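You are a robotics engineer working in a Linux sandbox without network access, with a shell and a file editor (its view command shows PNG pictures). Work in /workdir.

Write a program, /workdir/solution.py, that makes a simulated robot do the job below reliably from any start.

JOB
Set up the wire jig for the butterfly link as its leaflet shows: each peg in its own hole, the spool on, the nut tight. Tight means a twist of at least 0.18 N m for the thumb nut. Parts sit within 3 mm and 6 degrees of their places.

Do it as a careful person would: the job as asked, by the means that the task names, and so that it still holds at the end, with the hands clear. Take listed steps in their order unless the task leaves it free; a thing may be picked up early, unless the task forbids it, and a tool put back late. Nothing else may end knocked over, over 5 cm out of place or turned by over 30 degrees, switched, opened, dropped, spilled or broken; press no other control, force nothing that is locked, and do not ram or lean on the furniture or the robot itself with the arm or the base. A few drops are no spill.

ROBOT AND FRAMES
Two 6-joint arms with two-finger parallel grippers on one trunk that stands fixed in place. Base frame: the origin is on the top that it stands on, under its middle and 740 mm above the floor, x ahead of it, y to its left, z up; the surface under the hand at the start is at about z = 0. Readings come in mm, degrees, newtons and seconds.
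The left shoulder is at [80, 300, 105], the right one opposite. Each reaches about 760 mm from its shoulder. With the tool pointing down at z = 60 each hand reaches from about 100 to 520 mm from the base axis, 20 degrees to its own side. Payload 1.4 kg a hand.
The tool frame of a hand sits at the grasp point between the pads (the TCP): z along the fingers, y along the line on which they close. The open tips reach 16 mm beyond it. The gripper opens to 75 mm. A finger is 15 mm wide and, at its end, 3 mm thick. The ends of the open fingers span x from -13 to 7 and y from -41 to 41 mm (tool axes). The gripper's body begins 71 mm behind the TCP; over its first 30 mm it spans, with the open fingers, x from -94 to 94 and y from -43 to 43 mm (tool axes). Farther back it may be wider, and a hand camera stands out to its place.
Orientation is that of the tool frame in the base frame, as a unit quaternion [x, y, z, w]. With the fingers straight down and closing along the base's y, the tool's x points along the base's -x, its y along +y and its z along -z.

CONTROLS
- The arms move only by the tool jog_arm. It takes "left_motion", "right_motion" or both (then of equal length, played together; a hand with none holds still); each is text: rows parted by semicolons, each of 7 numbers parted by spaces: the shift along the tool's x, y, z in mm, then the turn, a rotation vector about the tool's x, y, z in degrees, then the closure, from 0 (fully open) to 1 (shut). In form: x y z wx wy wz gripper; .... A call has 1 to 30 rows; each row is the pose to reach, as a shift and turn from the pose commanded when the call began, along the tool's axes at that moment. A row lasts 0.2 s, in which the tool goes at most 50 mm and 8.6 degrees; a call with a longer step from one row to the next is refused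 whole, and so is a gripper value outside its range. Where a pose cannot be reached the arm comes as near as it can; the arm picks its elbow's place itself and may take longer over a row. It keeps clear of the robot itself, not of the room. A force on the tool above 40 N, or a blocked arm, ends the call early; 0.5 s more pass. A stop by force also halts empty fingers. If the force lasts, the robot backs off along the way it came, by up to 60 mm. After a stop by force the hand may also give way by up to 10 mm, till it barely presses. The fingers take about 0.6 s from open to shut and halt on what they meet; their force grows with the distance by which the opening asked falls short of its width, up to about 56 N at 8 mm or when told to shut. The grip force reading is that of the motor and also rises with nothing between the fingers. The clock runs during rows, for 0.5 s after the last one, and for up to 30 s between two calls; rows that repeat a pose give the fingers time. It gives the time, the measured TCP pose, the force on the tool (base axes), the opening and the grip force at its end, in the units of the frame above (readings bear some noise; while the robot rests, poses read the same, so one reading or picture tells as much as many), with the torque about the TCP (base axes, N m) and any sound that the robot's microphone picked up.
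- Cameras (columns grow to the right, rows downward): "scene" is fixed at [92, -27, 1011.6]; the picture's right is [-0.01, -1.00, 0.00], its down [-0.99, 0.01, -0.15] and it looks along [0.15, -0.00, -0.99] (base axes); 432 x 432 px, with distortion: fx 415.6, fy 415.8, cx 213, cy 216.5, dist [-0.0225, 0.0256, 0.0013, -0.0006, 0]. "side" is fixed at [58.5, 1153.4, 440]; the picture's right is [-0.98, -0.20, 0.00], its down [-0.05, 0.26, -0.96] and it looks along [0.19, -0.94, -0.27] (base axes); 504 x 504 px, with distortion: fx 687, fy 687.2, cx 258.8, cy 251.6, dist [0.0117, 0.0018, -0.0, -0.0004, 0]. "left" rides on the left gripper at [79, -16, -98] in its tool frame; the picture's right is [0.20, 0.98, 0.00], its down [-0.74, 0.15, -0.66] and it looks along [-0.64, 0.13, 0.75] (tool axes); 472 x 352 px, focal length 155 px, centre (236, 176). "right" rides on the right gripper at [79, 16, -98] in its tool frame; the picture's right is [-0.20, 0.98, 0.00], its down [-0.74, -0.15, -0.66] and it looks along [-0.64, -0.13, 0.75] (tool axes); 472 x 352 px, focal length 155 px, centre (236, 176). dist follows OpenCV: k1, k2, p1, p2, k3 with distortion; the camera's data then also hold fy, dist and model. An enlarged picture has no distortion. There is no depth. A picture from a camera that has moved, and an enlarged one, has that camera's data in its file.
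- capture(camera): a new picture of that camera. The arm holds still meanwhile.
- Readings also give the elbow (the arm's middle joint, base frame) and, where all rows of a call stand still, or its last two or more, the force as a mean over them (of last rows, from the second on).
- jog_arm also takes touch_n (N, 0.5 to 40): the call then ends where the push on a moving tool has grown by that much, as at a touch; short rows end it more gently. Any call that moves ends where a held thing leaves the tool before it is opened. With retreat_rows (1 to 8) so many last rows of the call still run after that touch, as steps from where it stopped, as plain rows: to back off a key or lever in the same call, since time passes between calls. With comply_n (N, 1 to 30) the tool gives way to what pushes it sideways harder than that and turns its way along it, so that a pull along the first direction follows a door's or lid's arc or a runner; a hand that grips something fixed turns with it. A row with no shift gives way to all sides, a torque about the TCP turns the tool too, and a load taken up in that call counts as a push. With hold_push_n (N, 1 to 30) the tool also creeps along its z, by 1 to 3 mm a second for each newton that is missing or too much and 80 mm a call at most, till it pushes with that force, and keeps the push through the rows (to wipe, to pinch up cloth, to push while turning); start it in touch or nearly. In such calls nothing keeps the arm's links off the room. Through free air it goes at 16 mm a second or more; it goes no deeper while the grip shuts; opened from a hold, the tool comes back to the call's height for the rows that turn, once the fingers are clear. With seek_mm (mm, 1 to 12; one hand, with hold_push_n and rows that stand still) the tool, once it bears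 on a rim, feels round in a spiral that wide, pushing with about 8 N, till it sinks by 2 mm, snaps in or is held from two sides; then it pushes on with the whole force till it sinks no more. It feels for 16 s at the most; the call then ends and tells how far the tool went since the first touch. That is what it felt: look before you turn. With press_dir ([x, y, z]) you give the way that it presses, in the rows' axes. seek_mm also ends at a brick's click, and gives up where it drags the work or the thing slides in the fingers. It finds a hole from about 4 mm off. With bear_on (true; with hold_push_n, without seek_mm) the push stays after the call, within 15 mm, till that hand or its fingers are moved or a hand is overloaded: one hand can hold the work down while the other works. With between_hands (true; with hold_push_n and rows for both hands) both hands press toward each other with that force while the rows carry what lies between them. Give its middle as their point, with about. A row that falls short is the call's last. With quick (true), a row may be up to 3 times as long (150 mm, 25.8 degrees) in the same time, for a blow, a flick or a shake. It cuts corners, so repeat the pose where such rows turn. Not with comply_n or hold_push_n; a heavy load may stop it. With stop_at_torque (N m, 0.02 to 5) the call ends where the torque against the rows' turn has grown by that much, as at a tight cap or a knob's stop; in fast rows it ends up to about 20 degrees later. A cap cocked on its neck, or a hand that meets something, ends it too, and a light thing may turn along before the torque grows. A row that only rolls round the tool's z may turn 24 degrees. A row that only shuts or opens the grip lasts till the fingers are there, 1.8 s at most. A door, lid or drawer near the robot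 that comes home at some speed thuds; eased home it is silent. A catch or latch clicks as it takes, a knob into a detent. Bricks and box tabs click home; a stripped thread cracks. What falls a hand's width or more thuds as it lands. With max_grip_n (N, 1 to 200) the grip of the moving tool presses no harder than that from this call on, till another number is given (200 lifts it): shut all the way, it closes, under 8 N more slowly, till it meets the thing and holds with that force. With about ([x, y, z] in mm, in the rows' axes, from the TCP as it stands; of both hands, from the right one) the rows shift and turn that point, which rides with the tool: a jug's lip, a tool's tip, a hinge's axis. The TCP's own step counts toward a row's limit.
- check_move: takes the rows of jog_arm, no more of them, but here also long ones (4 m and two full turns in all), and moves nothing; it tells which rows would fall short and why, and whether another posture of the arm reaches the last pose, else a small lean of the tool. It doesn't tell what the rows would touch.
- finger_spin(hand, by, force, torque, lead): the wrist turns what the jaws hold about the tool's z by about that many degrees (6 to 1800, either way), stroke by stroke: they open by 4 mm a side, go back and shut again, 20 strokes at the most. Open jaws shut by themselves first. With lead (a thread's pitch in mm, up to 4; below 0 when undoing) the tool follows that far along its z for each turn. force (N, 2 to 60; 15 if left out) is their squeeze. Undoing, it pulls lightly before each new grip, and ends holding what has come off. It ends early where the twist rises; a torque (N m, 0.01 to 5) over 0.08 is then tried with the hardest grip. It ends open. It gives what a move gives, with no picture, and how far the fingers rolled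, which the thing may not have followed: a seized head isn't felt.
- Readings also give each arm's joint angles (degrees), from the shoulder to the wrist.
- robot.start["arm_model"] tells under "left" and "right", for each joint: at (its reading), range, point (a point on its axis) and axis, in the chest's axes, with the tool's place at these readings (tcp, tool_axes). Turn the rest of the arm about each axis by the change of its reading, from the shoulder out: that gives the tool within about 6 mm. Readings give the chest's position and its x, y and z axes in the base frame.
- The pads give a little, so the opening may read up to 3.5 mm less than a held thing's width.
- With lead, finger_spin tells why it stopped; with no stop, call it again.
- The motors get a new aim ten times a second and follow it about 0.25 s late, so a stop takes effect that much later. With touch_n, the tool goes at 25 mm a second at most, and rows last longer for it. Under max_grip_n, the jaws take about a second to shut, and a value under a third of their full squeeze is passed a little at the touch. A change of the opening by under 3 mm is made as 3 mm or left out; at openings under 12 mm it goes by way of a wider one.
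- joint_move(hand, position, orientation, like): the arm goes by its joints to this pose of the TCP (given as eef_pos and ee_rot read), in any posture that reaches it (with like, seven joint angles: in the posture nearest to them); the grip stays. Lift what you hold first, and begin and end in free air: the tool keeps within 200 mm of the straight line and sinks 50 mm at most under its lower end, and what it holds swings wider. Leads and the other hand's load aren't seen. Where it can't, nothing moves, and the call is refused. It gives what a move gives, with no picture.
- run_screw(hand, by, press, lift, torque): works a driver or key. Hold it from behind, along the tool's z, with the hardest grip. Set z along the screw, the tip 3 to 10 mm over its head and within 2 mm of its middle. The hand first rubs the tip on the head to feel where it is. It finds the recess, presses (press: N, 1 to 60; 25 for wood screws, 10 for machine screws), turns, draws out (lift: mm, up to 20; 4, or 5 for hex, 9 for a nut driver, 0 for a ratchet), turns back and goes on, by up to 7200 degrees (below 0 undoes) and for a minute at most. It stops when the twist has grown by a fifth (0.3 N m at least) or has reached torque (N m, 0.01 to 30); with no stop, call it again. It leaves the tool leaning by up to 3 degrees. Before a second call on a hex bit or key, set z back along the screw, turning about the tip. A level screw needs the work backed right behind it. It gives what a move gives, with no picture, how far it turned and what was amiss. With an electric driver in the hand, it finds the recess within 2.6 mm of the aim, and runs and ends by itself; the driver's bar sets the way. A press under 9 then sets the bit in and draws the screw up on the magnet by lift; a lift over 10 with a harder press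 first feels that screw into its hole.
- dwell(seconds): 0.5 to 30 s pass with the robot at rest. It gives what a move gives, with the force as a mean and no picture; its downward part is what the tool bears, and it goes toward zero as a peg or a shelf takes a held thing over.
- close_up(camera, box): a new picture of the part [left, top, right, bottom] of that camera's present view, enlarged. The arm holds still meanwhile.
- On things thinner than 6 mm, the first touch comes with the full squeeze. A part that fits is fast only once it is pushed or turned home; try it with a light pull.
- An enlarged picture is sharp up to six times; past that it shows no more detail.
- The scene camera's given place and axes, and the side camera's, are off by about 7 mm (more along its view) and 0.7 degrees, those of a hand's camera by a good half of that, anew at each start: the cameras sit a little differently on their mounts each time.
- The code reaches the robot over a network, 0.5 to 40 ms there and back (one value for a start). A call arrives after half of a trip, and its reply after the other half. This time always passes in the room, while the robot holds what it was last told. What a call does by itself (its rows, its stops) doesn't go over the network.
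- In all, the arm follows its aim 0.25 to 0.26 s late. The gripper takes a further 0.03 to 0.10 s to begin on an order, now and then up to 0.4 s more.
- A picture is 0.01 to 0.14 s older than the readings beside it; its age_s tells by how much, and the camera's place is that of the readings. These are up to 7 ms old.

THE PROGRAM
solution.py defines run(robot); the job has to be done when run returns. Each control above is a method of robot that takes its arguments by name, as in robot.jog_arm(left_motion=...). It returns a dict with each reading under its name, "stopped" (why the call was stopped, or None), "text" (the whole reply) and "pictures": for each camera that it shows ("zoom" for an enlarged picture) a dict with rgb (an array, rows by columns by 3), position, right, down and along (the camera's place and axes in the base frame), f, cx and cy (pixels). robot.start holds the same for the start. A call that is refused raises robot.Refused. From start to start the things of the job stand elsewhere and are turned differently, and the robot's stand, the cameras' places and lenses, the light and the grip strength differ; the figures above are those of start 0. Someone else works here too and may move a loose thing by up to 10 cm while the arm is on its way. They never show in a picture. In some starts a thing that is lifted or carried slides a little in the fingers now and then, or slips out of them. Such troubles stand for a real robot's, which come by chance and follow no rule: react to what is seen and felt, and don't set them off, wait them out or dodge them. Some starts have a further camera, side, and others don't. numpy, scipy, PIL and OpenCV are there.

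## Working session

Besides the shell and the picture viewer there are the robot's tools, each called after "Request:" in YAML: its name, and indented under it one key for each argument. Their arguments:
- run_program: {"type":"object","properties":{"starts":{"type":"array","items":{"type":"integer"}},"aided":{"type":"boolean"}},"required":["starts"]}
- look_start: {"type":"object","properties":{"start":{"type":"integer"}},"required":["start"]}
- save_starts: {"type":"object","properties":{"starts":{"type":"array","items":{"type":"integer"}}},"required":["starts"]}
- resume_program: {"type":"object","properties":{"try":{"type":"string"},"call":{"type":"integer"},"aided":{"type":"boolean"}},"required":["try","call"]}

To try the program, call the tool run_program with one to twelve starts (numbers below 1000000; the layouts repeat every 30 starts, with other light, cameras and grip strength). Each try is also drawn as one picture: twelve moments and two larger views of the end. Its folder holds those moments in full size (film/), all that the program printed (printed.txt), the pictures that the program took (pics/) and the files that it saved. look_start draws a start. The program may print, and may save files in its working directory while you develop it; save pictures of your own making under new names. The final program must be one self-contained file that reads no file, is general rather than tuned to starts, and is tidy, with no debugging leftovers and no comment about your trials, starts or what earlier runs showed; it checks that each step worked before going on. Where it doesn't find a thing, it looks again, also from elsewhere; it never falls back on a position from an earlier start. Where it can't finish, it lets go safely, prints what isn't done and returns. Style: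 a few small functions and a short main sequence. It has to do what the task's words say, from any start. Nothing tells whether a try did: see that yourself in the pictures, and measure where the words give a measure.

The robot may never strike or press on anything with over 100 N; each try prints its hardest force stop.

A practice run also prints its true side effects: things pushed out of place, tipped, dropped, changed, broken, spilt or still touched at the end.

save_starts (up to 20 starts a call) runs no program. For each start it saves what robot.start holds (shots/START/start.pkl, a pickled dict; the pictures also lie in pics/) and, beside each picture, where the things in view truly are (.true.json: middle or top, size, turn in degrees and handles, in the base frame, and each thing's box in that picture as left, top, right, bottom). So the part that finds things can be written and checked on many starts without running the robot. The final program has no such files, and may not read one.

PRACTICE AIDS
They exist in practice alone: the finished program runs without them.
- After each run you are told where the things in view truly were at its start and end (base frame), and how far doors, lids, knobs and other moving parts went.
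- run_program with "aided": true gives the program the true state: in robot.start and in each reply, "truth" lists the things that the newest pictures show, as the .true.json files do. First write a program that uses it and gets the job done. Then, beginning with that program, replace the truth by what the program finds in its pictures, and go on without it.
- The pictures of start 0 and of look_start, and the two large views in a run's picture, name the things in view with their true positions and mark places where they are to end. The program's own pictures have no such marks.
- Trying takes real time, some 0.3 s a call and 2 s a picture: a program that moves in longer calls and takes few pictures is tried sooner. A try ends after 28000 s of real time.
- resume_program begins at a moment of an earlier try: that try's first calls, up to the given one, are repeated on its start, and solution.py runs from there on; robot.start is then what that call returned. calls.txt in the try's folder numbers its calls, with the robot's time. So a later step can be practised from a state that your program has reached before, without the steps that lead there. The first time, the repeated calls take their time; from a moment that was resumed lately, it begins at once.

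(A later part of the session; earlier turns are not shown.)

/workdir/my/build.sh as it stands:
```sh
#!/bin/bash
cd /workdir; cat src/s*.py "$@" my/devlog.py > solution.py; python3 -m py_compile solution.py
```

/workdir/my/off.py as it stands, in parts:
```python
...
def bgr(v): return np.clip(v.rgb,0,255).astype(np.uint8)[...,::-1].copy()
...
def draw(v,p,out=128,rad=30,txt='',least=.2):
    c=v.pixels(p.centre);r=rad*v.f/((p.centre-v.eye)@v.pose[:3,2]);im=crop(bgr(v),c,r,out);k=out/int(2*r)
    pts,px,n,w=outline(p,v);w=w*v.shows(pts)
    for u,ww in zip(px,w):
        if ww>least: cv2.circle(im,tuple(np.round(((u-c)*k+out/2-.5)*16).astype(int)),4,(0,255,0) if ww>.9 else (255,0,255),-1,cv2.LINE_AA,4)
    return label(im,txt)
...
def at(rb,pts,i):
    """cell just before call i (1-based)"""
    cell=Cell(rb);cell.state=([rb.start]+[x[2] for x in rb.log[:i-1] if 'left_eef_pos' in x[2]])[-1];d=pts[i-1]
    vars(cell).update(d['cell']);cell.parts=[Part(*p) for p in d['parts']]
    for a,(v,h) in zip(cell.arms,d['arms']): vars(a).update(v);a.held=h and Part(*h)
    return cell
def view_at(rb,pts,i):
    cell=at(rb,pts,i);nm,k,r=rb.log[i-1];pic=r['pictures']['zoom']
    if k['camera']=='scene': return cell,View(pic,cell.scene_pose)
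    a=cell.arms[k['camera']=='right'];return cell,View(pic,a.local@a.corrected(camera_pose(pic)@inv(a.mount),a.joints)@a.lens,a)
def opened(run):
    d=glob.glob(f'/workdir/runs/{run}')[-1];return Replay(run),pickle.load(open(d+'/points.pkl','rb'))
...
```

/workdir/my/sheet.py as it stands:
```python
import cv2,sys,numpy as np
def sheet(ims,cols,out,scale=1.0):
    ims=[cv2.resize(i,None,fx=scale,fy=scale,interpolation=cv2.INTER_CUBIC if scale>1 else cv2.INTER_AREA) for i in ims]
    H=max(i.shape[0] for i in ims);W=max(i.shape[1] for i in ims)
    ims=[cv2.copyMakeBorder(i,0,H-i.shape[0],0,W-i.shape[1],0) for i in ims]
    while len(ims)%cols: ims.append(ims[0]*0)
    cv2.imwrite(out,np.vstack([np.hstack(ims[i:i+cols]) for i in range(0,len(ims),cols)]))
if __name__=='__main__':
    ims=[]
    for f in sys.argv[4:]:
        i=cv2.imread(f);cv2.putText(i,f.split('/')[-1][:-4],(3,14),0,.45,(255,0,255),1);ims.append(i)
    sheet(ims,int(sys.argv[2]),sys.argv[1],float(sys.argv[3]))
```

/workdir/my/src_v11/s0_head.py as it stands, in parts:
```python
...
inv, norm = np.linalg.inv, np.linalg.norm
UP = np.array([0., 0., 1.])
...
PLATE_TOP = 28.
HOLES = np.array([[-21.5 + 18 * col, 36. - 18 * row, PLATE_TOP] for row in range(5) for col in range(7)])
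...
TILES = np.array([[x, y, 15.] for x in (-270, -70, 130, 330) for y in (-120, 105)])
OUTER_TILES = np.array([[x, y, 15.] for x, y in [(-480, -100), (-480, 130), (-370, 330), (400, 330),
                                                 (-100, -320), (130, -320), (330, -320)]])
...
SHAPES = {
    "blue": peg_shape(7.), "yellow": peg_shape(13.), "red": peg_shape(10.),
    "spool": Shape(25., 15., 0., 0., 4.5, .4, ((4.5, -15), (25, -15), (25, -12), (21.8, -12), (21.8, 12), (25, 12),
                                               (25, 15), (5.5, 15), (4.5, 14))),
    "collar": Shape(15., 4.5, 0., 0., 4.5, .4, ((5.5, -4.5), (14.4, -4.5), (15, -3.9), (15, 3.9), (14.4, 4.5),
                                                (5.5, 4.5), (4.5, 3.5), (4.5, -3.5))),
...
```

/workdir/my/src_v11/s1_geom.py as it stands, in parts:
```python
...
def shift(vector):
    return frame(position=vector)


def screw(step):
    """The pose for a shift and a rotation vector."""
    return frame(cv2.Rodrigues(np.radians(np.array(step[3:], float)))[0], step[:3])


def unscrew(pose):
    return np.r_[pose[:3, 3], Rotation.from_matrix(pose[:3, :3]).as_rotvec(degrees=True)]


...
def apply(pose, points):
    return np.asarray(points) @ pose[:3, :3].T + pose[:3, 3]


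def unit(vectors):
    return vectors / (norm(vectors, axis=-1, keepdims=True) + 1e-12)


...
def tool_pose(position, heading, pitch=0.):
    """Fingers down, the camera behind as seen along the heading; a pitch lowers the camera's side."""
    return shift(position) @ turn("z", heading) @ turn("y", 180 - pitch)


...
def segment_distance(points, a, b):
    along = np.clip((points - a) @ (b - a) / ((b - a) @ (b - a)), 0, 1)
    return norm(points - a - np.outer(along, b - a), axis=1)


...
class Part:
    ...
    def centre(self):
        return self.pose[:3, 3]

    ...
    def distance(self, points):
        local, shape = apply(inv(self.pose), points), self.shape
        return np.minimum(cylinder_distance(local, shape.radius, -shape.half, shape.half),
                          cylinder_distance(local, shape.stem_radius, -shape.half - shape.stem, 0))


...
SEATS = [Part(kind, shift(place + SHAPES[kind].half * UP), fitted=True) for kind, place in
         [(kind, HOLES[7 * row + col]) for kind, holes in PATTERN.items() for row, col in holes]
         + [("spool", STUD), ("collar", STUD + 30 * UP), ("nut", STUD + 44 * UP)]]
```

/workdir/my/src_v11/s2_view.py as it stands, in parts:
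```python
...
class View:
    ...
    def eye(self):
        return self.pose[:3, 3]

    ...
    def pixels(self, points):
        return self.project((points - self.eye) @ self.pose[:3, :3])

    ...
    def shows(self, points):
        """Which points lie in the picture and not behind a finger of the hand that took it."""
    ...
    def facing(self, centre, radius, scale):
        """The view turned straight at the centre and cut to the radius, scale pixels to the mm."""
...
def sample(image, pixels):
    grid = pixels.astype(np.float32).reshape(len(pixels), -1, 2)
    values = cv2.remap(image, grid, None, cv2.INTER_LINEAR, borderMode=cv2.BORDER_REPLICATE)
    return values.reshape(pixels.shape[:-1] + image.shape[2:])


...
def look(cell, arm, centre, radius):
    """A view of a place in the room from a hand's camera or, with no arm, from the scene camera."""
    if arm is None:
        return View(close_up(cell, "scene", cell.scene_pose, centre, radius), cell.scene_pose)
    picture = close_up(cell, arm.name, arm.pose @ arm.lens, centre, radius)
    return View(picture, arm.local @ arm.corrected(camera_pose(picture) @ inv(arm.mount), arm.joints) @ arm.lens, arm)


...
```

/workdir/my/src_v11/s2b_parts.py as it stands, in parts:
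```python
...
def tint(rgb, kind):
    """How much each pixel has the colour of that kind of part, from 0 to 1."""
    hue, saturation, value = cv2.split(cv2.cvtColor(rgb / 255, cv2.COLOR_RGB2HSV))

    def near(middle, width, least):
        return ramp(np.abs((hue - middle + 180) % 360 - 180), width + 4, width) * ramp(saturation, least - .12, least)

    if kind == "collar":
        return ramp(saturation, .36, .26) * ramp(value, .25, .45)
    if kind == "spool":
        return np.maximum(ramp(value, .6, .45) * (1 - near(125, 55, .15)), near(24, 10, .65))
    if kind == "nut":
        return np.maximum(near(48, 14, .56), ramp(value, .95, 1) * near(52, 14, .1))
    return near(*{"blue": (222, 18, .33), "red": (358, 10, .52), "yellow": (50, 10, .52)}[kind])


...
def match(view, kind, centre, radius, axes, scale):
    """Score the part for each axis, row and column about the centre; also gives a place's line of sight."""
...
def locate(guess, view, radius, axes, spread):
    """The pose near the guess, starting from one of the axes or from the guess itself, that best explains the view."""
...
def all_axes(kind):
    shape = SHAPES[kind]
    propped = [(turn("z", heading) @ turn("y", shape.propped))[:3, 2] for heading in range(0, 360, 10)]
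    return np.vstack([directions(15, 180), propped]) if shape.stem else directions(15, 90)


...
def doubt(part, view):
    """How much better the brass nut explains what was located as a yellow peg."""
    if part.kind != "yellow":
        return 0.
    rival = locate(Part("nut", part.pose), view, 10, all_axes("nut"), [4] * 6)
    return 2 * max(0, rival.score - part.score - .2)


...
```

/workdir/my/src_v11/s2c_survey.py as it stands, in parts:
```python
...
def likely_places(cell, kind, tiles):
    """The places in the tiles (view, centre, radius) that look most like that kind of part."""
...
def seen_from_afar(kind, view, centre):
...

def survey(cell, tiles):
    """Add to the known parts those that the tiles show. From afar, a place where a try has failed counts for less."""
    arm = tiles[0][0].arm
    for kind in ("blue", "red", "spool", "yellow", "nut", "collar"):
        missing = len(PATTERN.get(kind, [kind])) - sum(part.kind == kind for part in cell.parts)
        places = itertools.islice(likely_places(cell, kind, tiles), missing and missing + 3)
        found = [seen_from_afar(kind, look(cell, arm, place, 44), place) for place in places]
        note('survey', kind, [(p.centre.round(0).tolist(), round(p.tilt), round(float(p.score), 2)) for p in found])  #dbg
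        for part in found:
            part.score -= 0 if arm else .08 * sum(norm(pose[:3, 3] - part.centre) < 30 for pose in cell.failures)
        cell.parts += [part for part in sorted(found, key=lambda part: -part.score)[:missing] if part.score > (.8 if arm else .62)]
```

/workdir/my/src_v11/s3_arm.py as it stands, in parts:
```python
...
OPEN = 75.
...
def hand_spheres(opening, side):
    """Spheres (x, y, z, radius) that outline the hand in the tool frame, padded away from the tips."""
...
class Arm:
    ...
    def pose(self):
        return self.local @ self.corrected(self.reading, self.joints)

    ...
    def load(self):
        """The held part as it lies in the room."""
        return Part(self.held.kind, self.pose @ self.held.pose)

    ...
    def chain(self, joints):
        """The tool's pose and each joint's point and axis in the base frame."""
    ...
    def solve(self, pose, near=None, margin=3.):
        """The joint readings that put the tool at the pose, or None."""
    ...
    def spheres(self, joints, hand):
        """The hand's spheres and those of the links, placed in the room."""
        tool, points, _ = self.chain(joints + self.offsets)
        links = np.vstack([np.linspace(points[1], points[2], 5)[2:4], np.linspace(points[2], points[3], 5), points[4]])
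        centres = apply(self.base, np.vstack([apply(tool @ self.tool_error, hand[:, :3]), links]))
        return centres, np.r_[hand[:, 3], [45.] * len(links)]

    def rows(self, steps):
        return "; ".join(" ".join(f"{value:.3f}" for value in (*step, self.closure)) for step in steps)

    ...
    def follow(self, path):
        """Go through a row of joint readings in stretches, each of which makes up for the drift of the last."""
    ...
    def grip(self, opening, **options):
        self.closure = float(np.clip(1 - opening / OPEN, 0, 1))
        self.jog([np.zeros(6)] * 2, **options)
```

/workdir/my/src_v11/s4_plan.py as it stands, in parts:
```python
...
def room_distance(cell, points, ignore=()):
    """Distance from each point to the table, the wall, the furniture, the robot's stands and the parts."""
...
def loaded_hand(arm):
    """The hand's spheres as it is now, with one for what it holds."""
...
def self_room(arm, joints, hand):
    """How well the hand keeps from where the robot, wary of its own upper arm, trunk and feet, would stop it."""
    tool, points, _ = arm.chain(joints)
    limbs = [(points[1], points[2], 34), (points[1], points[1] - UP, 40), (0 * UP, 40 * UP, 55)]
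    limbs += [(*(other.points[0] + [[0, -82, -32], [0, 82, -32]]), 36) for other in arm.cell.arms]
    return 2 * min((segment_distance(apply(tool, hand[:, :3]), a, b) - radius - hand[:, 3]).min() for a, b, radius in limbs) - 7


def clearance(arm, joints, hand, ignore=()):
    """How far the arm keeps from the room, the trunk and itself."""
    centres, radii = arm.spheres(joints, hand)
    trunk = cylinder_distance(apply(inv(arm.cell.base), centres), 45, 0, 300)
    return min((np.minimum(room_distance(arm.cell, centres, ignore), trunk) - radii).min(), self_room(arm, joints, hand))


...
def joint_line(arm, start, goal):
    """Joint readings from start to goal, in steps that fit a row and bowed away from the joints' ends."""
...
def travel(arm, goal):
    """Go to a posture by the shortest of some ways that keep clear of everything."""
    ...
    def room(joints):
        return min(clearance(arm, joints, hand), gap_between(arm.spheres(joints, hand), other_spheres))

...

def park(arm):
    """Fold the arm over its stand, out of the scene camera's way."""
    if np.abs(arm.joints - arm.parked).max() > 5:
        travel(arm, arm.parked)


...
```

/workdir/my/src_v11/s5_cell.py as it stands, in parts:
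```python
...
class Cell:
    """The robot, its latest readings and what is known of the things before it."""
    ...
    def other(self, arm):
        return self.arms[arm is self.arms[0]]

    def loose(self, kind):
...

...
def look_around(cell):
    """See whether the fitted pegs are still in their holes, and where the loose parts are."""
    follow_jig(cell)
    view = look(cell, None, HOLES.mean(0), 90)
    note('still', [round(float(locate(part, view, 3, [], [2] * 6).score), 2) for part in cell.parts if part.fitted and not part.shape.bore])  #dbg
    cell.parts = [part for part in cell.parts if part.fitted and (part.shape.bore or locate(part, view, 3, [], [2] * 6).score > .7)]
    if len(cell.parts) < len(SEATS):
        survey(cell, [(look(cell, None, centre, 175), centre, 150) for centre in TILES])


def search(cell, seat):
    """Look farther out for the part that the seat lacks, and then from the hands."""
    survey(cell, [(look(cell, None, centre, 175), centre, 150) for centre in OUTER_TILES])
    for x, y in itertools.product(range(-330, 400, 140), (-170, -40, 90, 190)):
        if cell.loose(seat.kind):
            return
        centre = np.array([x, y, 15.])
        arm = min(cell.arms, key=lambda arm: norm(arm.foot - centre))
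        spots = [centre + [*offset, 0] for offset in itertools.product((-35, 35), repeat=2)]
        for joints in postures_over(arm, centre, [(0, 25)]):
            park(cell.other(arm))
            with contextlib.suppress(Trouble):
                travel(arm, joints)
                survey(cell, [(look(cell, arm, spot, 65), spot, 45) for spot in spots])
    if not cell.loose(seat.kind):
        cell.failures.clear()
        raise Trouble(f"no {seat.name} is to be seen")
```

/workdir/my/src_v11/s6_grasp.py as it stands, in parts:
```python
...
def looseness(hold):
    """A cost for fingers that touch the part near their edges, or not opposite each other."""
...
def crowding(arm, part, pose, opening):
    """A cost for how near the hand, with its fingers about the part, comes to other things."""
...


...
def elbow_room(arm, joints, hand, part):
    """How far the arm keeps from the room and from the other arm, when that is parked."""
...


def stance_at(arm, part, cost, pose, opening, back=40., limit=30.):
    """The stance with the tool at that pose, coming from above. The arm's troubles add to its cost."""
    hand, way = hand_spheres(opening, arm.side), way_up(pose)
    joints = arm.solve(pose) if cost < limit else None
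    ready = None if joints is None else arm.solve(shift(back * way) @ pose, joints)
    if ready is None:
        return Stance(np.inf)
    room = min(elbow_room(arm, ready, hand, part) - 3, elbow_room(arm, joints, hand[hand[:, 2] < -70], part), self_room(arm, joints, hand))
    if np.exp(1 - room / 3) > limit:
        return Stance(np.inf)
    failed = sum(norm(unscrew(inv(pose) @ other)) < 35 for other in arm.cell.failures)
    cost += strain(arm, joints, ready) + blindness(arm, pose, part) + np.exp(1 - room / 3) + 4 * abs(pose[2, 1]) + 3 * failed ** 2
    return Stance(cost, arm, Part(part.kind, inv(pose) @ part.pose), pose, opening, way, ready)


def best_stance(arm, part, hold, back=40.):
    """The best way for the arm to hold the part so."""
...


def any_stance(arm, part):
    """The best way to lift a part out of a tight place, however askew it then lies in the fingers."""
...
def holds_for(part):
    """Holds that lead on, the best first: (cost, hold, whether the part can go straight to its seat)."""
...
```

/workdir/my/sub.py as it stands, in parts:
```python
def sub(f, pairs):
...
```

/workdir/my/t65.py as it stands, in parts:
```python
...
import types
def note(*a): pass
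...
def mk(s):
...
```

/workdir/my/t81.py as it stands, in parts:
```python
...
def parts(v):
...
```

```bash
cd /workdir && cat > my/t82.py <<'E'
import glob,pickle,json,numpy as np,os
cams={}
for f in glob.glob('shots/*/pics/000_scene.json'):
    j=json.load(open(f));cams[int(f.split('/')[1])]=(j['position'],j['along'],j['f'])
for f in glob.glob('runs/*/pics/000_scene.json'):
    j=json.load(open(f));cams[int(f.split('/')[1].split('start')[1])]=(j['position'],j['along'],j['f'])
for f in glob.glob('runs/*/head.pkl'):
    st=pickle.load(open(f,'rb'))[0]
    if 'scene' in st.get('pictures',{}):
        j=st['pictures']['scene'];cams[int(f.split('/')[1].split('start')[1])]=(list(j['position']),list(j['along']),j['f'])
print(len(cams));pickle.dump(cams,open('my/cams.pkl','wb'))
for l in range(30):
    print(l,*[f"{s}:{np.round(np.array(c[0])/10).astype(int).tolist()}".replace(' ','') for s,c in sorted(cams.items()) if s%30==l])
E
python3 my/t82.py; head -c 700 shots/3000/pics/000_scene.true.json
```

```text
113
0 0:[9,-3,101] 30:[-4,-16,96] 60:[-3,6,134] 3000:[-1,11,98]
1 1:[0,4,99] 31:[8,8,101] 61:[-10,8,96] 3001:[7,17,99]
2 2:[2,17,99] 32:[-3,1,99] 62:[12,3,102] 3002:[9,5,102]
3 3:[2,9,101] 33:[0,16,99] 63:[5,8,102] 2013:[25,0,105] 3003:[6,13,101]
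4 4:[6,-8,101] 34:[1,-4,100] 64:[-11,-14,96] 94:[2,-8,101] 124:[-11,1,96] 2014:[-3,-1,99] 3004:[-26,1,127]
5 5:[5,11,147] 35:[32,0,112] 65:[-1,11,111] 2015:[28,11,112] 3005:[4,8,112]
6 6:[6,5,98] 66:[-6,4,95] 3006:[-2,9,96]
7 7:[3,6,96] 37:[1,-4,96] 67:[10,-4,98] 3007:[-2,4,94]
8 8:[0,7,97] 68:[-19,12,127] 3008:[9,-5,100]
9 9:[8,-24,97] 39:[4,-10,100] 69:[3,-20,97] 99:[8,-25,96] 2019:[10,-16,100] 3009:[9,-10,101]
10 10:[29,-1,104] 70:[3,9,101] 2020:[8,4,103] 3010:[3,17,99]
11 11:[-7,-11,96] 71:[-11,13,94] 3011:[-11,4,132]
12 12:[6,6,100] 42:[-5,10,96] 72:[0,3,99] 2022:[9,-6,101] 3012:[7,-7,101]
13 13:[5,-13,97] 43:[31,-7,101] 73:[-15,-11,128] 3013:[6,-13,98]
14 14:[4,-11,98] 44:[19,-5,101] 74:[18,-9,101] 3014:[7,-20,97]
15 15:[1,-14,98] 75:[4,-19,97] 3015:[8,-19,98]
16 16:[7,5,100] 46:[-4,10,96] 76:[2,6,98] 106:[7,4,100] 2026:[9,-2,101] 3016:[-9,1,95]
17 17:[0,-10,100] 47:[-24,2,128] 77:[1,7,100] 107:[6,-11,101] 137:[10,-7,102] 2027:[2,5,100] 3017:[-10,-6,97]
18 18:[-5,11,97] 78:[2,-10,101] 3018:[21,4,103]
19 19:[3,8,100] 79:[5,-9,100] 3019:[-5,-13,96]
20 20:[-1,6,100] 1010:[0,16,100]
21 21:[6,-12,99] 1011:[8,-11,99] 2001:[-16,-36,82]
22 22:[4,-1,98] 1012:[10,-13,97]
23 23:[4,-15,100] 1013:[1,0,101] 2003:[-2,8,100]
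24 24:[9,28,101] 1014:[6,10,106]
25 25:[19,38,98] 1015:[11,-8,101]
26 26:[-2,-48,131] 56:[3,-5,103] 1016:[13,12,102] 2006:[-2,10,100]
27 27:[39,-2,105] 57:[8,-16,103] 1017:[-6,25,137] 2007:[17,-22,102]
28 28:[9,2,99] 1018:[-1,-1,97]
29 29:[-17,-2,129] 1019:[-20,2,128]
{"time_s": 0.0, "things": [{"name": "small blue peg", "centre": [166.0, -132.0, 15.0], "size": [14.0, 14.0, 29.0], "yaw": -131.0, "tilt": 0, "foot_top_z": [0.0, 29.0], "box": [283, 248, 291, 257]}, {"name": "small blue peg", "centre": [197.0, 52.0, 15.0], "size": [14.0, 14.0, 29.0], "yaw": 40.0, "tilt": 0, "foot_top_z": [0.0, 29.0], "box": [200, 268, 206, 276]}, {"name": "small blue peg", "centre": [436.0, -78.0, 25.0], "size": [14.0, 14.0, 29.0], "yaw": -22.0, "tilt": 0, "foot_top_z": [10.0, 39.0], "box": [212, 152, 219, 161]}, {"name": "small blue peg", "centre": [178.0, 88.0, 15.0], "size": [14.0, 14.0, 29.0], "yaw": 149.0, "tilt": 0, "foot_top_z": [0.0, 29.0], "box": [188, 283, 194, 291]
```

```bash
cd /workdir && cat > my/t83.py <<'E'
import glob,numpy as np,collections
N=dict(blue=4,red=2,yellow=2,spool=1,nut=1,collar=1);T=collections.defaultdict(list);F=collections.defaultdict(list)
for f in sorted(glob.glob('runs/0[23]*/notes.txt')):
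    if int(f[5:8])<27: continue
    done=set()
    for l in open(f):
        w=l.split(None,3)
        if len(w)>3 and w[1]=='survey' and w[2] not in done and int(w[0])>40:
            done.add(w[2]);s=sorted([c[2] for c in eval(w[3])],reverse=True)
            T[w[2]]+=[(x,f[5:-10].replace('_start',':')) for x in s[:N[w[2]]]];F[w[2]]+=[(x,f[5:-10].replace('_start',':')) for x in s[N[w[2]]:]]
for k in N: print(k,len(T[k]),sorted(T[k])[:5],'\n    F',sorted(F[k])[-4:])
E
python3 my/t83.py; grep -E "survey|TROUBLE" runs/036_start2001/notes.txt | grep -v '\[\]$' | cut -c1-220 | head -30
```

```text
blue 151 [(0.62, '036:2001'), (0.84, '028:26'), (0.91, '028:28'), (0.92, '027:77'), (0.92, '032:66')] 
    F [(0.5, '032:124'), (0.51, '033:73'), (0.51, '033:75'), (0.57, '033:73')]
red 76 [(0.66, '036:2001'), (0.71, '029:57'), (0.93, '032:61'), (0.94, '028:21'), (0.99, '027:43')] 
    F [(0.62, '033:75'), (0.63, '028:25'), (0.63, '032:99'), (0.98, '032:65')]
yellow 76 [(-0.53, '036:2001'), (0.47, '036:2001'), (1.0, '028:21'), (1.02, '029:56'), (1.08, '028:26')] 
    F [(0.84, '028:29'), (0.87, '028:21'), (0.9, '028:20'), (1.07, '028:22')]
spool 38 [(1.43, '032:65'), (1.48, '037:2026'), (1.51, '027:43'), (1.54, '028:24'), (1.54, '028:28')] 
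    F [(0.62, '033:73'), (0.64, '028:23'), (0.73, '028:28'), (0.84, '028:26')]
nut 39 [(0.67, '028:21'), (0.67, '028:26'), (0.72, '032:99'), (0.93, '032:65'), (1.03, '028:24')] 
    F [(0.77, '028:23'), (0.78, '033:78'), (0.81, '029:57'), (0.96, '033:71')]
collar 38 [(0.29, '028:26'), (0.34, '028:21'), (0.91, '029:94'), (0.94, '033:73'), (0.96, '027:43')] 
    F [(0.53, '029:56'), (0.54, '032:124'), (0.56, '033:73'), (0.57, '027:43')]
66 survey blue [([24.0, -120.0, 20.0], 0, 1.18), ([166.0, 187.0, 30.0], 0, 1.17), ([78.0, 97.0, 26.0], 45, 0.62)]
70 survey red [([85.0, 90.0, 30.0], 0, 1.36), ([102.0, 140.0, 26.0], 44, 0.66), ([-154.0, 9.0, 22.0], 135, 0.59), ([-171.0, -88.0, 22.0], 138, 0.49)]
74 survey spool [([-205.0, 118.0, 25.0], 0, 1.78), ([264.0, -184.0, 15.0], 0, 0.26), ([-143.0, -89.0, 38.0], 46, -0.05), ([95.0, -94.0, 32.0], 30, 0.47)]
76 survey yellow [([-166.0, -91.0, 20.0], 0, -0.53), ([-151.0, 3.0, 26.0], 47, 0.47)]
80 survey nut [([-170.0, -89.0, 20.0], 0, 1.53), ([-155.0, 5.0, 24.0], 96, 0.62), ([101.0, 142.0, 20.0], 0, -0.14), ([-149.0, -282.0, 14.0], 103, 0.09)]
84 survey collar [([-160.0, 8.0, 14.0], 0, 1.43), ([-82.0, 31.0, 43.0], 90, 0.41), ([425.0, -28.0, 15.0], 90, 0.12), ([-545.0, 99.0, 15.0], 90, 0.01)]
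145 survey blue [([-67.0, 9.0, 37.0], 180, 0.19)]
157 survey blue [([143.0, -115.0, 20.0], 0, 1.25)]
179 survey blue [([282.0, -1.0, 20.0], 0, 1.15)]
180 survey yellow [([250.0, -78.0, 23.0], 90, 0.66)]
```

```bash
cd /workdir && cat > my/t84.py <<'E'
exec(open('/workdir/my/off.py').read())
out={}
for d in sorted(glob.glob('runs/0[23]*_start*')):
    run=d[5:]
    if int(run[:3])<27 or not os.path.exists(d+'/points.pkl'): continue
    rb,pts=opened(run)
    if rb.start['time']>1 or len(rb.log)<100 or rb.log[20][0]=='check_move': continue
    first=[j for j,n in rb.notes if n.startswith('jig moved')][0];rec=dict(plate={},parts=[])
    pp=np.array([[x,y,PLATE_TOP] for x in np.arange(-12.5,80,18) for y in (-27,-9,9,27)])
    for i in range(1,first+1):
        if rb.log[i-1][0]!='close_up': continue
        cell,v=view_at(rb,pts,i);cam=rb.log[i-1][1]['camera']
        if cam=='scene' and i<first: continue
        px=v.pixels(pp)
        if v.shows(pp).all(): rec['plate'].setdefault(cam,[]).append(np.median(sample(v.smooth,px),axis=0))
    seats=iter(SEATS)
    for j,n in rb.notes:
        if n.startswith('sight') and float(n.split()[-1])>.9:
            cell,v=view_at(rb,pts,j);kind=n.split()[1];c=np.array(n.split('[')[1].split(']')[0].split(),float)
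            rec['parts'].append((kind,rb.log[j-1][1]['camera'],j,v.facing(c,SHAPES[kind].size+6,1).rgb.astype(np.uint8),float(n.split()[-1])))
    out[run]=rec
pickle.dump(out,open('my/colours.pkl','wb'))
for run,rec in out.items(): print(run[:3],run[9:],*[f"{c[0]}:{np.round(np.median([p[[0,2]]/p[1] for p in v],axis=0),2)}{int(np.median([p[1] for p in v]))}" for c,v in sorted(rec['plate'].items())])
E
time python3 my/t84.py
```

```text
027 107 l:[1.02 0.96]124 r:[1.07 0.96]150 s:[1. 1.]185
027 43 l:[1.07 0.95]115 r:[1.09 0.92]124 s:[1.11 0.93]214
027 77 l:[1.09 0.92]119 r:[1.04 0.94]118 s:[1. 1.]249
028 20 l:[1.05 0.98]87 r:[0.99 1.02]137 s:[1.08 1.  ]193
028 21 l:[1.06 0.96]104 r:[1.1  0.91]111 s:[1.05 0.97]233
028 22 l:[1.1  0.91]121 r:[1.11 0.91]137 s:[1.05 0.96]219
028 23 l:[1.07 0.95]108 r:[1.04 0.95]115 s:[1.02 0.99]205
028 24 l:[1.09 0.93]128 r:[1.06 0.94]149 s:[1.03 0.99]215
028 25 l:[1.12 0.94]123 r:[1.04 0.94]117 s:[1.01 1.  ]187
028 26 l:[1.03 0.97]127 r:[1.01 0.98]214 s:[1.01 0.99]203
028 28 l:[1.03 0.99]130 r:[1.   1.02]195 s:[0.99 1.02]185
028 29 l:[1.06 0.93]103 r:[1.02 0.96]155 s:[0.99 0.99]236
029 34 l:[1.01 0.98]146 r:[0.99 0.99]147 s:[1.01 1.  ]221
029 56 l:[1.07 0.92]141 r:[1.08 0.94]178 s:[1.09 0.94]191
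029 57 l:[1.08 0.89]128 r:[1.14 0.83]97 s:[1.06 0.89]217
029 94 l:[1.03 0.98]130 r:[1.05 1.  ]128 s:[1.04 0.99]207
030 94 l:[1.05 0.98]159 s:[1.05 0.99]208
031 34 l:[1.04 1.  ]161 s:[1.03 1.  ]218
032 124 l:[1.09 0.92]123 r:[1.08 0.95]139 s:[1.05 0.96]218
032 60 l:[1.11 0.89]111 r:[1.04 0.92]128 s:[1.02 0.95]224
032 61 l:[1.07 0.89]105 r:[1.01 0.95]157 s:[1.04 0.95]215
032 62 l:[1.07 0.95]104 r:[1.04 0.95]133 s:[1.   0.99]205
032 63 l:[1.08 0.91]113 r:[1.07 0.95]172 s:[1.07 0.94]210
032 65 l:[0.92 1.01]131 r:[1.03 0.95]150 s:[0.97 0.98]210
032 66 l:[1.13 0.88]102 r:[1.15 0.86]113 s:[1.04 0.95]222
032 67 l:[1.03 0.96]115 r:[0.99 1.  ]150 s:[1.02 0.98]189
032 68 l:[1.1  0.93]102 r:[1.06 0.95]150 s:[1.03 0.98]193
032 99 l:[1.04 0.94]150 r:[1.05 0.95]112 s:[1.06 0.96]223
033 106 l:[1.07 0.92]121 r:[1.   0.98]172 s:[1.03 0.99]196
033 137 l:[1.02 0.94]117 r:[1.03 0.96]136 s:[1.01 0.96]200
033 70 l:[1.05 0.92]98 r:[1.   0.95]148 s:[1.02 0.97]205
033 71 l:[1.09 0.92]121 r:[1.06 0.94]160 s:[1.01 0.96]239
033 72 l:[1.07 0.93]100 r:[1.03 0.95]156 s:[1.01 0.98]221
033 73 l:[1.13 0.9 ]94 r:[1.07 0.93]119 s:[0.99 1.  ]185
033 74 l:[1.04 0.99]140 r:[1.03 0.96]118 s:[1.02 1.02]196
033 75 l:[1.03 0.92]117 r:[1.   0.94]123 s:[1.03 0.94]218
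033 78 l:[1.07 0.92]120 r:[1.05 0.96]150 s:[1.01 1.  ]244
033 79 l:[1.08 0.94]114 r:[1.11 0.94]152 s:[1.06 0.96]218
036 2001 l:[1.06 0.95]121 r:[1.14 0.93]117 s:[1.04 0.96]184
037 2026 l:[1.05 0.93]101 r:[1.04 0.95]152 s:[1.02 0.98]232
real	0m20.244s
user	0m11.332s
sys	0m3.624s
```

```bash
cd /workdir && cat > my/t85.py <<'E'
exec(open('/workdir/my/off.py').read())
rb,pts=opened('036_start2001');cell,v=view_at(rb,pts,180)
p=seen_from_afar('yellow',v,np.array([250,-78,23.]));print(p.centre,p.tilt,p.score)
axes=all_axes('yellow');scores,ray=match(v,'yellow',np.array([250,-78,23.]),10,axes,2);print(scores.max(),axes[scores.max((1,2)).argmax()],scores[0].max())
seen=locate(p,v,12,axes,[3,3,3,4,4,4]);print(seen.centre,seen.tilt,seen.score,doubt(seen,v))
f=v.facing(p.centre,40,4);hsv=cv2.cvtColor(f.rgb/255,cv2.COLOR_RGB2HSV);m=hsv[...,1]>.6;print(np.percentile(hsv[m],[5,25,50,75,95],axis=0).T)
t=[np.dstack([tint(f.rgb,k)*255]*3).astype(np.uint8) for k in('yellow','nut')]
cv2.imwrite('my/a.png',np.hstack([draw(v,seen,321,40),bgr(f)]+t))
C=pickle.load(open('my/colours.pkl','rb'))
for kind in ('yellow','red','blue','nut'):
  H=[]
  for run,rec in C.items():
    for k,cam,j,im,sc in rec['parts']:
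        if k==kind:
            n=len(im)//2;r=int(SHAPES[k].radius*.6) if k!='nut' else 10;im=im[n-r:n+r+1,n-r:n+r+1].astype(np.float32);h=cv2.cvtColor(im/255,cv2.COLOR_RGB2HSV).reshape(-1,3);h[:,0]=(h[:,0]+60)%360-60
            H.append([*np.median(h,axis=0),tint(im,k).mean(),sc])
  print(kind,len(H));print(np.percentile(H,[0,2,10,50,90,98,100],axis=0).T)
E
python3 my/t85.py
```

```text
[249.81 -78.01  23.  ] 90.0209759986367 0.701989252360787
0.701989252360787 [-0. -1.  0.] 0.4099496531674242
[250.02 -78.16  23.4 ] 90.09085254585911 1.140058126512779 0
[[26.7  29.47 36.15 38.22 39.88]
 [ 0.61  0.64  0.74  0.81  0.84]
 [ 0.18  0.27  0.49  0.64  0.7 ]]
yellow 287
[[36.67 37.86 39.22 42.71 45.4  46.95 51.69]
 [ 0.57  0.66  0.74  0.81  0.85  0.87  0.87]
 [ 0.22  0.28  0.32  0.55  0.8   0.89  0.93]
 [ 0.15  0.43  0.74  1.    1.    1.    1.  ]
 [ 1.01  1.13  1.46  1.68  1.87  1.94  2.05]]
red 352
[[-3.7  -2.97 -1.98  0.    1.93  3.67  5.14]
 [ 0.33  0.55  0.65  0.72  0.76  0.79  0.85]
 [ 0.19  0.24  0.3   0.52  0.73  0.8   0.83]
 [ 0.43  0.76  0.95  1.    1.    1.    1.  ]
 [ 0.92  1.39  1.53  1.68  1.81  1.88  1.99]]
blue 609
[[214.09 215.53 218.   219.56 221.14 222.49 224.35]
 [  0.42   0.49   0.55   0.64   0.68   0.71   0.78]
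 [  0.1    0.16   0.21   0.38   0.64   0.71   0.78]
 [  0.83   0.93   0.98   1.     1.     1.     1.  ]
 [  0.96   1.11   1.43   1.63   1.81   1.86   1.89]]
nut 146
[[34.4  34.49 36.   37.8  41.29 47.05 49.09]
 [ 0.5   0.55  0.58  0.63  0.68  0.71  0.72]
 [ 0.22  0.27  0.32  0.51  0.65  0.71  0.76]
 [ 0.54  0.67  0.83  0.95  0.98  0.99  0.99]
 [ 1.06  1.18  1.59  1.79  1.92  1.99  2.02]]
```

View /workdir/my/a.png

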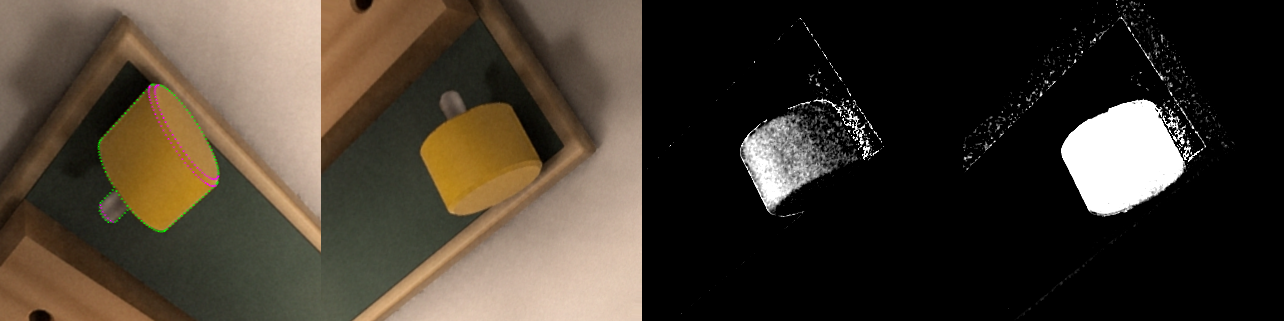

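```bash
cd /workdir && cat > my/t86.py <<'E'
exec(open('/workdir/my/off.py').read())
rb,pts=opened('038_start2026');rb.start=pickle.load(open('runs/037_start2026/head.pkl','rb'))[0]
cell=at(rb,pts,15);nut=cell.loose('nut')[0];cell.failures=[]
for arm in cell.arms:
    t=time.time();s=any_stance(arm,nut)
    if s.arm is None: print(arm.name,'none');continue
    hand=hand_spheres(s.opening,arm.side);j=arm.solve(s.pose)
    print(arm.name,s.cost,s.hold.centre,s.hold.axis,j,[round(self_room(arm,q,hand),1) for q in np.linspace(j,s.ready,6)],time.time()-t)
    print('  ',[(round(c,1),round(best_stance(arm,nut,h).cost,1)) for c,h,d in holds_for(nut)][:9])
E
python3 my/t86.py; grep -n "def distance" -B22 -A25 src/s1_geom.py
```

```text
left 7.904938922181575 [-4.33  0.   16.78] [ 0.49 -0.03 -0.87] [ 39.86   1.46 137.94  63.36  84.19   7.93] [np.float64(0.7), np.float64(2.3), np.float64(3.9), np.float64(3.8), np.float64(4.4), np.float64(7.7)] 22.107697010040283
   [(0.0, inf), (16.0, inf), (16.6, inf), (16.6, inf), (17.2, inf), (17.2, inf), (17.8, inf), (17.8, np.float64(31.1)), (18.4, inf)]
right none
100-
101-    @property
102-    def centre(self):
103-        return self.pose[:3, 3]
104-
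105-    @property
106-    def axis(self):
107-        return self.pose[:3, 2]
108-
109-    @property
110-    def nose(self):
111-        """The middle of the end that goes first when it is fitted."""
112-        return self.centre - (self.shape.half + self.shape.stem) * self.axis
113-
114-    @property
115-    def tilt(self):
116-        return angle_between(UP, self.axis)
117-
118-    def apart(self, other):
119-        """How far the two middles lie apart, seen from above."""
120-        return norm((self.centre - other.centre)[:2])
121-
122:    def distance(self, points):
123-        local, shape = apply(inv(self.pose), points), self.shape
124-        return np.minimum(cylinder_distance(local, shape.radius, -shape.half, shape.half),
125-                          cylinder_distance(local, shape.stem_radius, -shape.half - shape.stem, 0))
126-
127-
128-# where the parts belong, in the leaflet's order
129-SEATS = [Part(kind, shift(place + SHAPES[kind].half * UP), fitted=True) for kind, place in
130-         [(kind, HOLES[7 * row + col]) for kind, holes in PATTERN.items() for row, col in holes]
131-         + [("spool", STUD), ("collar", STUD + 30 * UP), ("nut", STUD + 44 * UP)]]
132-
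133-
```

```bash
cd /workdir && cat > /tmp/e.py <<'E'
exec(open('/workdir/my/sub.py').read())
sub('s2b_parts.py',[('''    return near(*{"blue": (222, 18, .33), "red": (358, 10, .52), "yellow": (50, 10, .52)}[kind])''',
'''    if kind == "yellow":
        return np.maximum(near(50, 10, .52), near(42, 8, .68))
    return near(222, 18, .33) if kind == "blue" else near(358, 10, .52)''')])
sub('s2c_survey.py',[(('def survey(cell, tiles):',None),'''def lacking(cell, kind):
    """How many parts of that kind have not been found."""
    return sum(seat.kind == kind for seat in SEATS) - sum(part.kind == kind for part in cell.parts)


def accept(cell, found, least):
    """Add the best of the found parts to the known ones, as far as such parts are lacking."""
    for part in sorted(found, key=lambda part: -part.score):
        if part.score > least and lacking(cell, part.kind) > 0 and all(other.distance(part.centre) > 2 for other in cell.parts):
            cell.parts.append(part)


def survey(cell, arm, centres, radius):
    """Accept the parts that are plain to see about the centres; gives the doubtful ones too."""
    tiles, found = [(look(cell, arm, centre, radius + 22), centre, radius) for centre in centres], []
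    for kind in ("blue", "red", "spool", "yellow", "nut", "collar"):
        if lacking(cell, kind) > 0:
            places = itertools.islice(likely_places(cell, kind, tiles), lacking(cell, kind) + 3)
            seen = [seen_from_afar(kind, look(cell, arm, place, 44), place) for place in places]
            note('survey', kind, [(p.centre.round(0).tolist(), round(p.tilt), round(float(p.score), 2)) for p in seen])  #dbg
            for part in seen:
                failures = sum(norm(pose[:3, 3] - part.centre) < 30 for pose in cell.failures)
                part.score -= 0 if arm else .08 * failures
            accept(cell, seen, .9)
            found += seen
    return found


''')])
sub('s4_plan.py',[('''def park(arm):
    """Fold the arm over its stand, out of the scene camera's way."""
    if np.abs(arm.joints - arm.parked).max() > 5:
        travel(arm, arm.parked)
''','''def park(arm, folded=True):
    """Fold the arm over its stand, out of the way, or else hold it as at the start."""
    joints = arm.parked if folded else arm.home
    if np.abs(arm.joints - joints).max() > 5:
        travel(arm, joints)
''')])
sub('s5_cell.py',[('''    if len(cell.parts) < len(SEATS):
        survey(cell, [(look(cell, None, centre, 175), centre, 150) for centre in TILES])
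''','''    doubtful = []
    for folded in (True, False):
        if len(cell.parts) < len(SEATS):
            for arm in cell.arms:
                with contextlib.suppress(Trouble):
                    park(arm, folded)
            doubtful += survey(cell, None, TILES, 150)
    accept(cell, doubtful, .62)
'''),
('''"""See whether the fitted pegs are still in their holes, and where the loose parts are."""''','''"""See whether the fitted pegs are still in their holes, and where the loose parts are, also behind the arms."""'''),
('''    survey(cell, [(look(cell, None, centre, 175), centre, 150) for centre in OUTER_TILES])
''','''    accept(cell, survey(cell, None, OUTER_TILES, 150), .62)
'''),
('''                survey(cell, [(look(cell, arm, spot, 65), spot, 45) for spot in spots])
''','''                accept(cell, survey(cell, arm, spots, 45), .8)
''')])
E
python3 /tmp/e.py; cat > my/t87.py <<'E'
exec(open('/workdir/my/t65.py').read().split("if __name__")[0])
for s in sorted(C):
    c=mk(s);o=[]
    for a in c.arms:
        h=hand_spheres(OPEN,a.side);o+=[round(clearance(a,a.home,h)),round(min(clearance(a,q,h) for q in joint_line(a,a.parked,a.home)))]
    print(s,o,end='; ')
E
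python3 my/t87.py
```

```text
0 [43, 34, 30, 30]; 1 [45, 37, 43, 35]; 2 [42, 34, 46, 39]; 3 [28, 28, 41, 33]; 4 [-9, -9, 41, 33]; 5 [54, 34, 39, 31]; 6 [43, 35, 23, 23]; 7 [47, 39, 50, 41]; 8 [43, 34, 46, 38]; 9 [40, 32, 24, 24]; 12 [20, 20, 44, 37]; 13 [42, 34, 38, 38]; 14 [40, 31, 24, 24]; 16 [-18, -18, 43, 35]; 17 [12, 12, 43, 36]; 20 [49, 41, 49, 42]; 21 [43, 34, 35, 35]; 22 [40, 32, 45, 37]; 23 [30, 30, 27, 27]; 24 [46, 38, 41, 33]; 25 [43, 35, 21, 8]; 26 [29, 29, 41, 32]; 27 [40, 30, 21, 21]; 28 [45, 37, 30, 30]; 29 [28, 28, 35, 35]; 
```

```bash
cd /workdir && cat > my/t88.py <<'E'
exec(open('/workdir/my/t65.py').read().split("if __name__")[0])
cams=pickle.load(open('my/cams.pkl','rb'))
def hid(c,eye,post,P):
    m=np.zeros(len(P),bool)
    for a in c.arms:
        q=post(a);x,r=a.spheres(q,hand_spheres(40.,a.side)[::2]);r=np.minimum(r,32)+4
        pts=apply(a.base,a.chain(q)[1]);x=np.vstack([x,np.linspace(pts[1],pts[2],9),np.linspace(pts[2],pts[3],9)]);r=np.r_[r,[36]*18]
        d=unit(P-eye);v=x-eye;dist=np.sqrt(np.maximum((v*v).sum(1)-(d@v.T)**2,0));m|=(dist<r).any(1)
    return m
sw=lambda a,s:s*a.side*a.axes[0,2]
posts={'home':lambda a:a.home,'15':lambda a:np.array([0,15,80,80,90,0.]),'10':lambda a:np.array([0,10,95,75,90,0.]),'low':lambda a:np.array([0,15,95,70,90,0.]),'f0':lambda a:np.array([0,-35,108,80,90,0.]),'fin':lambda a:np.array([sw(a,-25),-35,108,80,90,0.]),'out':lambda a:np.r_[a.parked[0],15,80,80,90,0.],'up':lambda a:np.r_[a.parked[0],0,90,80,90,0.]}
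tot={k:[] for k in ['P',*posts]};cl={k:[] for k in posts};n=0
for s,(pos,al,f) in sorted(cams.items()):
    if s%30 not in C: continue
    n+=1;c=mk(s%30);eye=apply(c.base,np.array(pos));P=np.array([p.centre for p in c.parts])
    h=hid(c,eye,lambda a:a.parked,P);hh=hid(c,eye,lambda a:a.parked,HOLES).sum();h0=hid(c,eye,posts['f0'],HOLES).sum()
    if hh or h0: print('holes hidden',s,hh,h0)
    if h.any(): tot['P'].append((s,int(h.sum())))
    for k,p in posts.items():
        b=h&hid(c,eye,p,P)
        if b.any(): tot[k].append((s,int(b.sum())))
        cl[k]+=[clearance(a,p(a),hand_spheres(OPEN,a.side)) for a in c.arms]
print(n)
for k in tot: print(k,tot[k],round(min(cl.get(k,[0]))))
E
python3 my/t88.py
```

```text
holes hidden 26 0 2
97
P [(26, 1), (1017, 1), (2001, 2)] 0
home [(2001, 1)] -18
15 [(2001, 1)] -74
10 [(2001, 1)] -85
low [(2001, 1)] -108
f0 [(2001, 2)] 24
fin [(2001, 2)] 24
out [(1017, 1)] -120
up [(26, 1), (1017, 1)] -80
```

```bash
cd /workdir && python3 - <<'E'
s=open('my/t88.py').read()
i=s.index("posts={");j=s.index("\ntot=")
s=s[:i]+"posts={str(q):(lambda a,q=q:np.array([0,*q,90,0.])) for q in ((12,80,82),(15,70,88),(20,85,75),(5,88,80),(15,92,70))};posts['f0']=lambda a:np.array([0,-35,108,80,90,0.])"+s[j:]
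s+="\nfor k,p in posts.items(): print(k,c.arms[0].chain(p(c.arms[0]))[0][:3,3])"
exec(s)
E
```

```text
holes hidden 26 0 2
97
P [(26, 1), (1017, 1), (2001, 2)] 0
(12, 80, 82) [(2001, 1)] -58
(15, 70, 88) [(2001, 1)] -47
(20, 85, 75) [(2001, 1)] -119
(5, 88, 80) [(2001, 1)] -46
(15, 92, 70) [(2001, 1)] -110
f0 [(2001, 2)] 24
(12, 80, 82) [363.08 300.03 170.97]
(15, 70, 88) [372.66 300.03 197.17]
(20, 85, 75) [378.37 300.03 107.23]
(5, 88, 80) [336.32 300.03 171.13]
(15, 92, 70) [368.71 300.03 103.39]
f0 [215.12 300.03 216.09]
```

```bash
cd /workdir && python3 - <<'E'
exec(open('/workdir/my/t65.py').read().split("if __name__")[0])
for s in sorted(C):
    c=mk(s)
    for a in c.arms:
        h=hand_spheres(OPEN,a.side);q=np.array([0,12,80,82,90,0.])
        if min(clearance(a,q,h),clearance(a,a.home,h))<15:
            x,r=a.spheres(a.home,h);g=room_distance(c,x)-r
            print(s,a.name,round(clearance(a,q,h)),a.home.round(),a.home_pose[:3,3].round(),round(g.min()),x[g.argmin()].round(),r[g.argmin()])
E
```

```text
4 left -58 [  0. -21. 111.  61.  90.   0.] [309. 297. 181.] -9 [-194.  353.  265.] 3.96
5 left -42 [-36.   0. 103.  76.  90. -36.] [239. 461. 129.] 54 [-383.   58.  239.] 45.0
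16 left 41 [ 0. 24. 78. 77. 89.  1.] [400. 296. 111.] -18 [-197.  303.  148.] 3.96
17 left 50 [ 0. 25. 77. 78. 89.  1.] [400. 296. 116.] 12 [-196.  273.  155.] 3.96
```

```bash
cd /workdir && cat > /tmp/e.py <<'E'
exec(open('/workdir/my/sub.py').read())
sub('s4_plan.py',[('''def park(arm, folded=True):
    """Fold the arm over its stand, out of the way, or else hold it as at the start."""
    joints = arm.parked if folded else arm.home
    if np.abs(arm.joints - joints).max() > 5:
        travel(arm, joints)
''','''def park(arm):
    """Fold the arm over its stand, out of the scene camera's way."""
    if np.abs(arm.joints - arm.parked).max() > 5:
        travel(arm, arm.parked)


def unfold(arm):
    """Stretch the parked arm toward where it started, as far as there is room."""
    way = itertools.takewhile(lambda joints: clearance(arm, joints, loaded_hand(arm)) > 20, joint_line(arm, arm.joints, arm.home))
    arm.follow([arm.joints, *way])
''')])
sub('s5_cell.py',[('''    for folded in (True, False):
        if len(cell.parts) < len(SEATS):
            for arm in cell.arms:
                with contextlib.suppress(Trouble):
                    park(arm, folded)
''','''    for take_aside in (park, unfold):
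        if len(cell.parts) < len(SEATS):
            for arm in cell.arms:
                take_aside(arm)
''')])
sub('s6_grasp.py',[('''def stance_at(arm''','''def leeway(arm, pose, joints, opening):
    """The hand's room from the robot itself, with the last correction that its camera has made."""
    joints = arm.solve(inv(arm.local) @ pose, joints, margin=0.)
    return -99. if joints is None else self_room(arm, joints, hand_spheres(opening, arm.side))


def stance_at(arm'''),
('''    room = min(elbow_room(arm, ready, hand, part) - 3, elbow_room(arm, joints, hand[hand[:, 2] < -70], part), self_room(arm, joints, hand))
''','''    room = min(elbow_room(arm, ready, hand, part) - 3, elbow_room(arm, joints, hand[hand[:, 2] < -70], part),
               leeway(arm, pose, joints, opening))
''')])
E
python3 /tmp/e.py; cat > my/t86.py <<'E'
exec(open('/workdir/my/off.py').read())
rb,pts=opened('038_start2026');rb.start=pickle.load(open('runs/037_start2026/head.pkl','rb'))[0]
def detail(arm,joints,hand):
    tool, points, _ = arm.chain(joints)
    limbs = [(points[1], points[2], 34), (points[1], points[1] - UP, 40),(*(arm.points[0] + [[0, -82, -32], [0, 82, -32]]), 36)]
    g=[segment_distance(apply(tool, hand[:, :3]), a, b) - radius - hand[:, 3] for a, b, radius in limbs]
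    return [(round(x.min(),1).item(),hand[x.argmin(),:3].round().tolist()) for x in g]
for i in (15,20):
    cell=at(rb,pts,i);nut=cell.loose('nut')[0];cell.failures=[];arm=cell.arms[0]
    if i==15: arm.local=np.eye(4)
    else:
        print('old stance now',leeway(arm,s.pose,j,s.opening),unscrew(arm.local));j=arm.solve(inv(arm.local)@s.pose)
        for q in np.linspace(j,arm.joints,5): print('   ',detail(arm,q,hand))
    t=time.time();s=any_stance(arm,nut)
    if s.arm is None: print(arm.name,'none');continue
    hand=hand_spheres(s.opening,arm.side);j=arm.solve(inv(arm.local)@s.pose)
    print(arm.name,s.cost,s.hold.centre,s.hold.axis,j,leeway(arm,s.pose,j,s.opening),crowding(arm,nut,s.pose,s.opening),looseness(s.hold),time.time()-t)
E
python3 my/t86.py
```

```text
left 7.904938922181575 [-4.33  0.   16.78] [ 0.49 -0.03 -0.87] [ 39.86   1.46 137.94  63.36  84.19   7.93] 0.7302663621257324 3.3916638930044867 1.340830509001437 21.86456799507141
old stance now -12.406687702590474 [ 8.27  2.21 -2.16  0.    0.    0.  ]
    [(-2.7, [84.0, -20.0, -110.0]), (10.2, [84.0, -20.0, -110.0]), (4.1, [7.0, -24.0, 2.0])]
    [(-0.0, [84.0, -20.0, -110.0]), (17.8, [84.0, -20.0, -110.0]), (4.2, [7.0, -22.0, 13.0])]
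    [(2.6, [84.0, -20.0, -110.0]), (25.7, [84.0, -20.0, -110.0]), (4.3, [7.0, -21.0, 16.0])]
    [(5.2, [84.0, -20.0, -110.0]), (33.8, [84.0, -20.0, -110.0]), (6.2, [7.0, -21.0, 16.0])]
    [(7.7, [84.0, -20.0, -110.0]), (38.3, [7.0, 29.0, -16.0]), (9.8, [7.0, -21.0, 16.0])]
left 13.054339811027182 [-4.06  0.   16.4 ] [ 0.51 -0.02 -0.86] [ 33.6    0.61 139.51  64.01  83.48   9.94] 0.8137870331817538 7.912474988142527 0.4277666803113468 20.70290732383728
```

```bash
cd /workdir && cat > my/probe2.py <<'E'

def run(robot):
    import pickle
    cell = Cell(robot); cell.base = np.eye(4)
    rng = np.random.default_rng(1); out = []
    for a in cell.arms:
        a.follow(joint_line(a, a.joints, a.parked)); a.grip(36)
    arm = cell.arms[0]; hand = hand_spheres(36., arm.side)
    while len(out) < 500:
        p = np.array([rng.uniform(60, 240), rng.uniform(110, 400), rng.uniform(5, 70)])
        pose = screw([*p, *rng.uniform(-35, 35, 2), 0]) @ tool_pose(0 * UP, rng.uniform(0, 360))
        q = arm.solve(pose)
        if q is None or not 30 < self_room(arm, q, hand) < 40:
            continue
        d = unit(rng.normal(size=3) + unit(arm.foot - p))
        qs = [q]
        for i in range(1, 27):
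            qs.append(arm.solve(shift(d * 1.5 * i) @ pose, qs[-1]))
            if qs[-1] is None: break
        if qs[-1] is None or self_room(arm, qs[-1], hand) > -25:
            continue
        qs = [np.r_[q[0] / 2, -15, 100, 70, 90, q[5] / 2], np.r_[q[0], -5, 105, 65, q[4], q[5]]] + qs
        try:
            text = robot.check_move(left_motion=arm.rows([unscrew(inv(arm.reading) @ arm.chain(q)[0]) for q in qs]))["text"]
        except robot.Refused as e:
            text = 'REF ' + str(e)
        out.append((qs, text))
    pickle.dump(out, open('checks.pkl', 'wb'))
E
my/build.sh my/probe2.py
```

```text
(no output)
```

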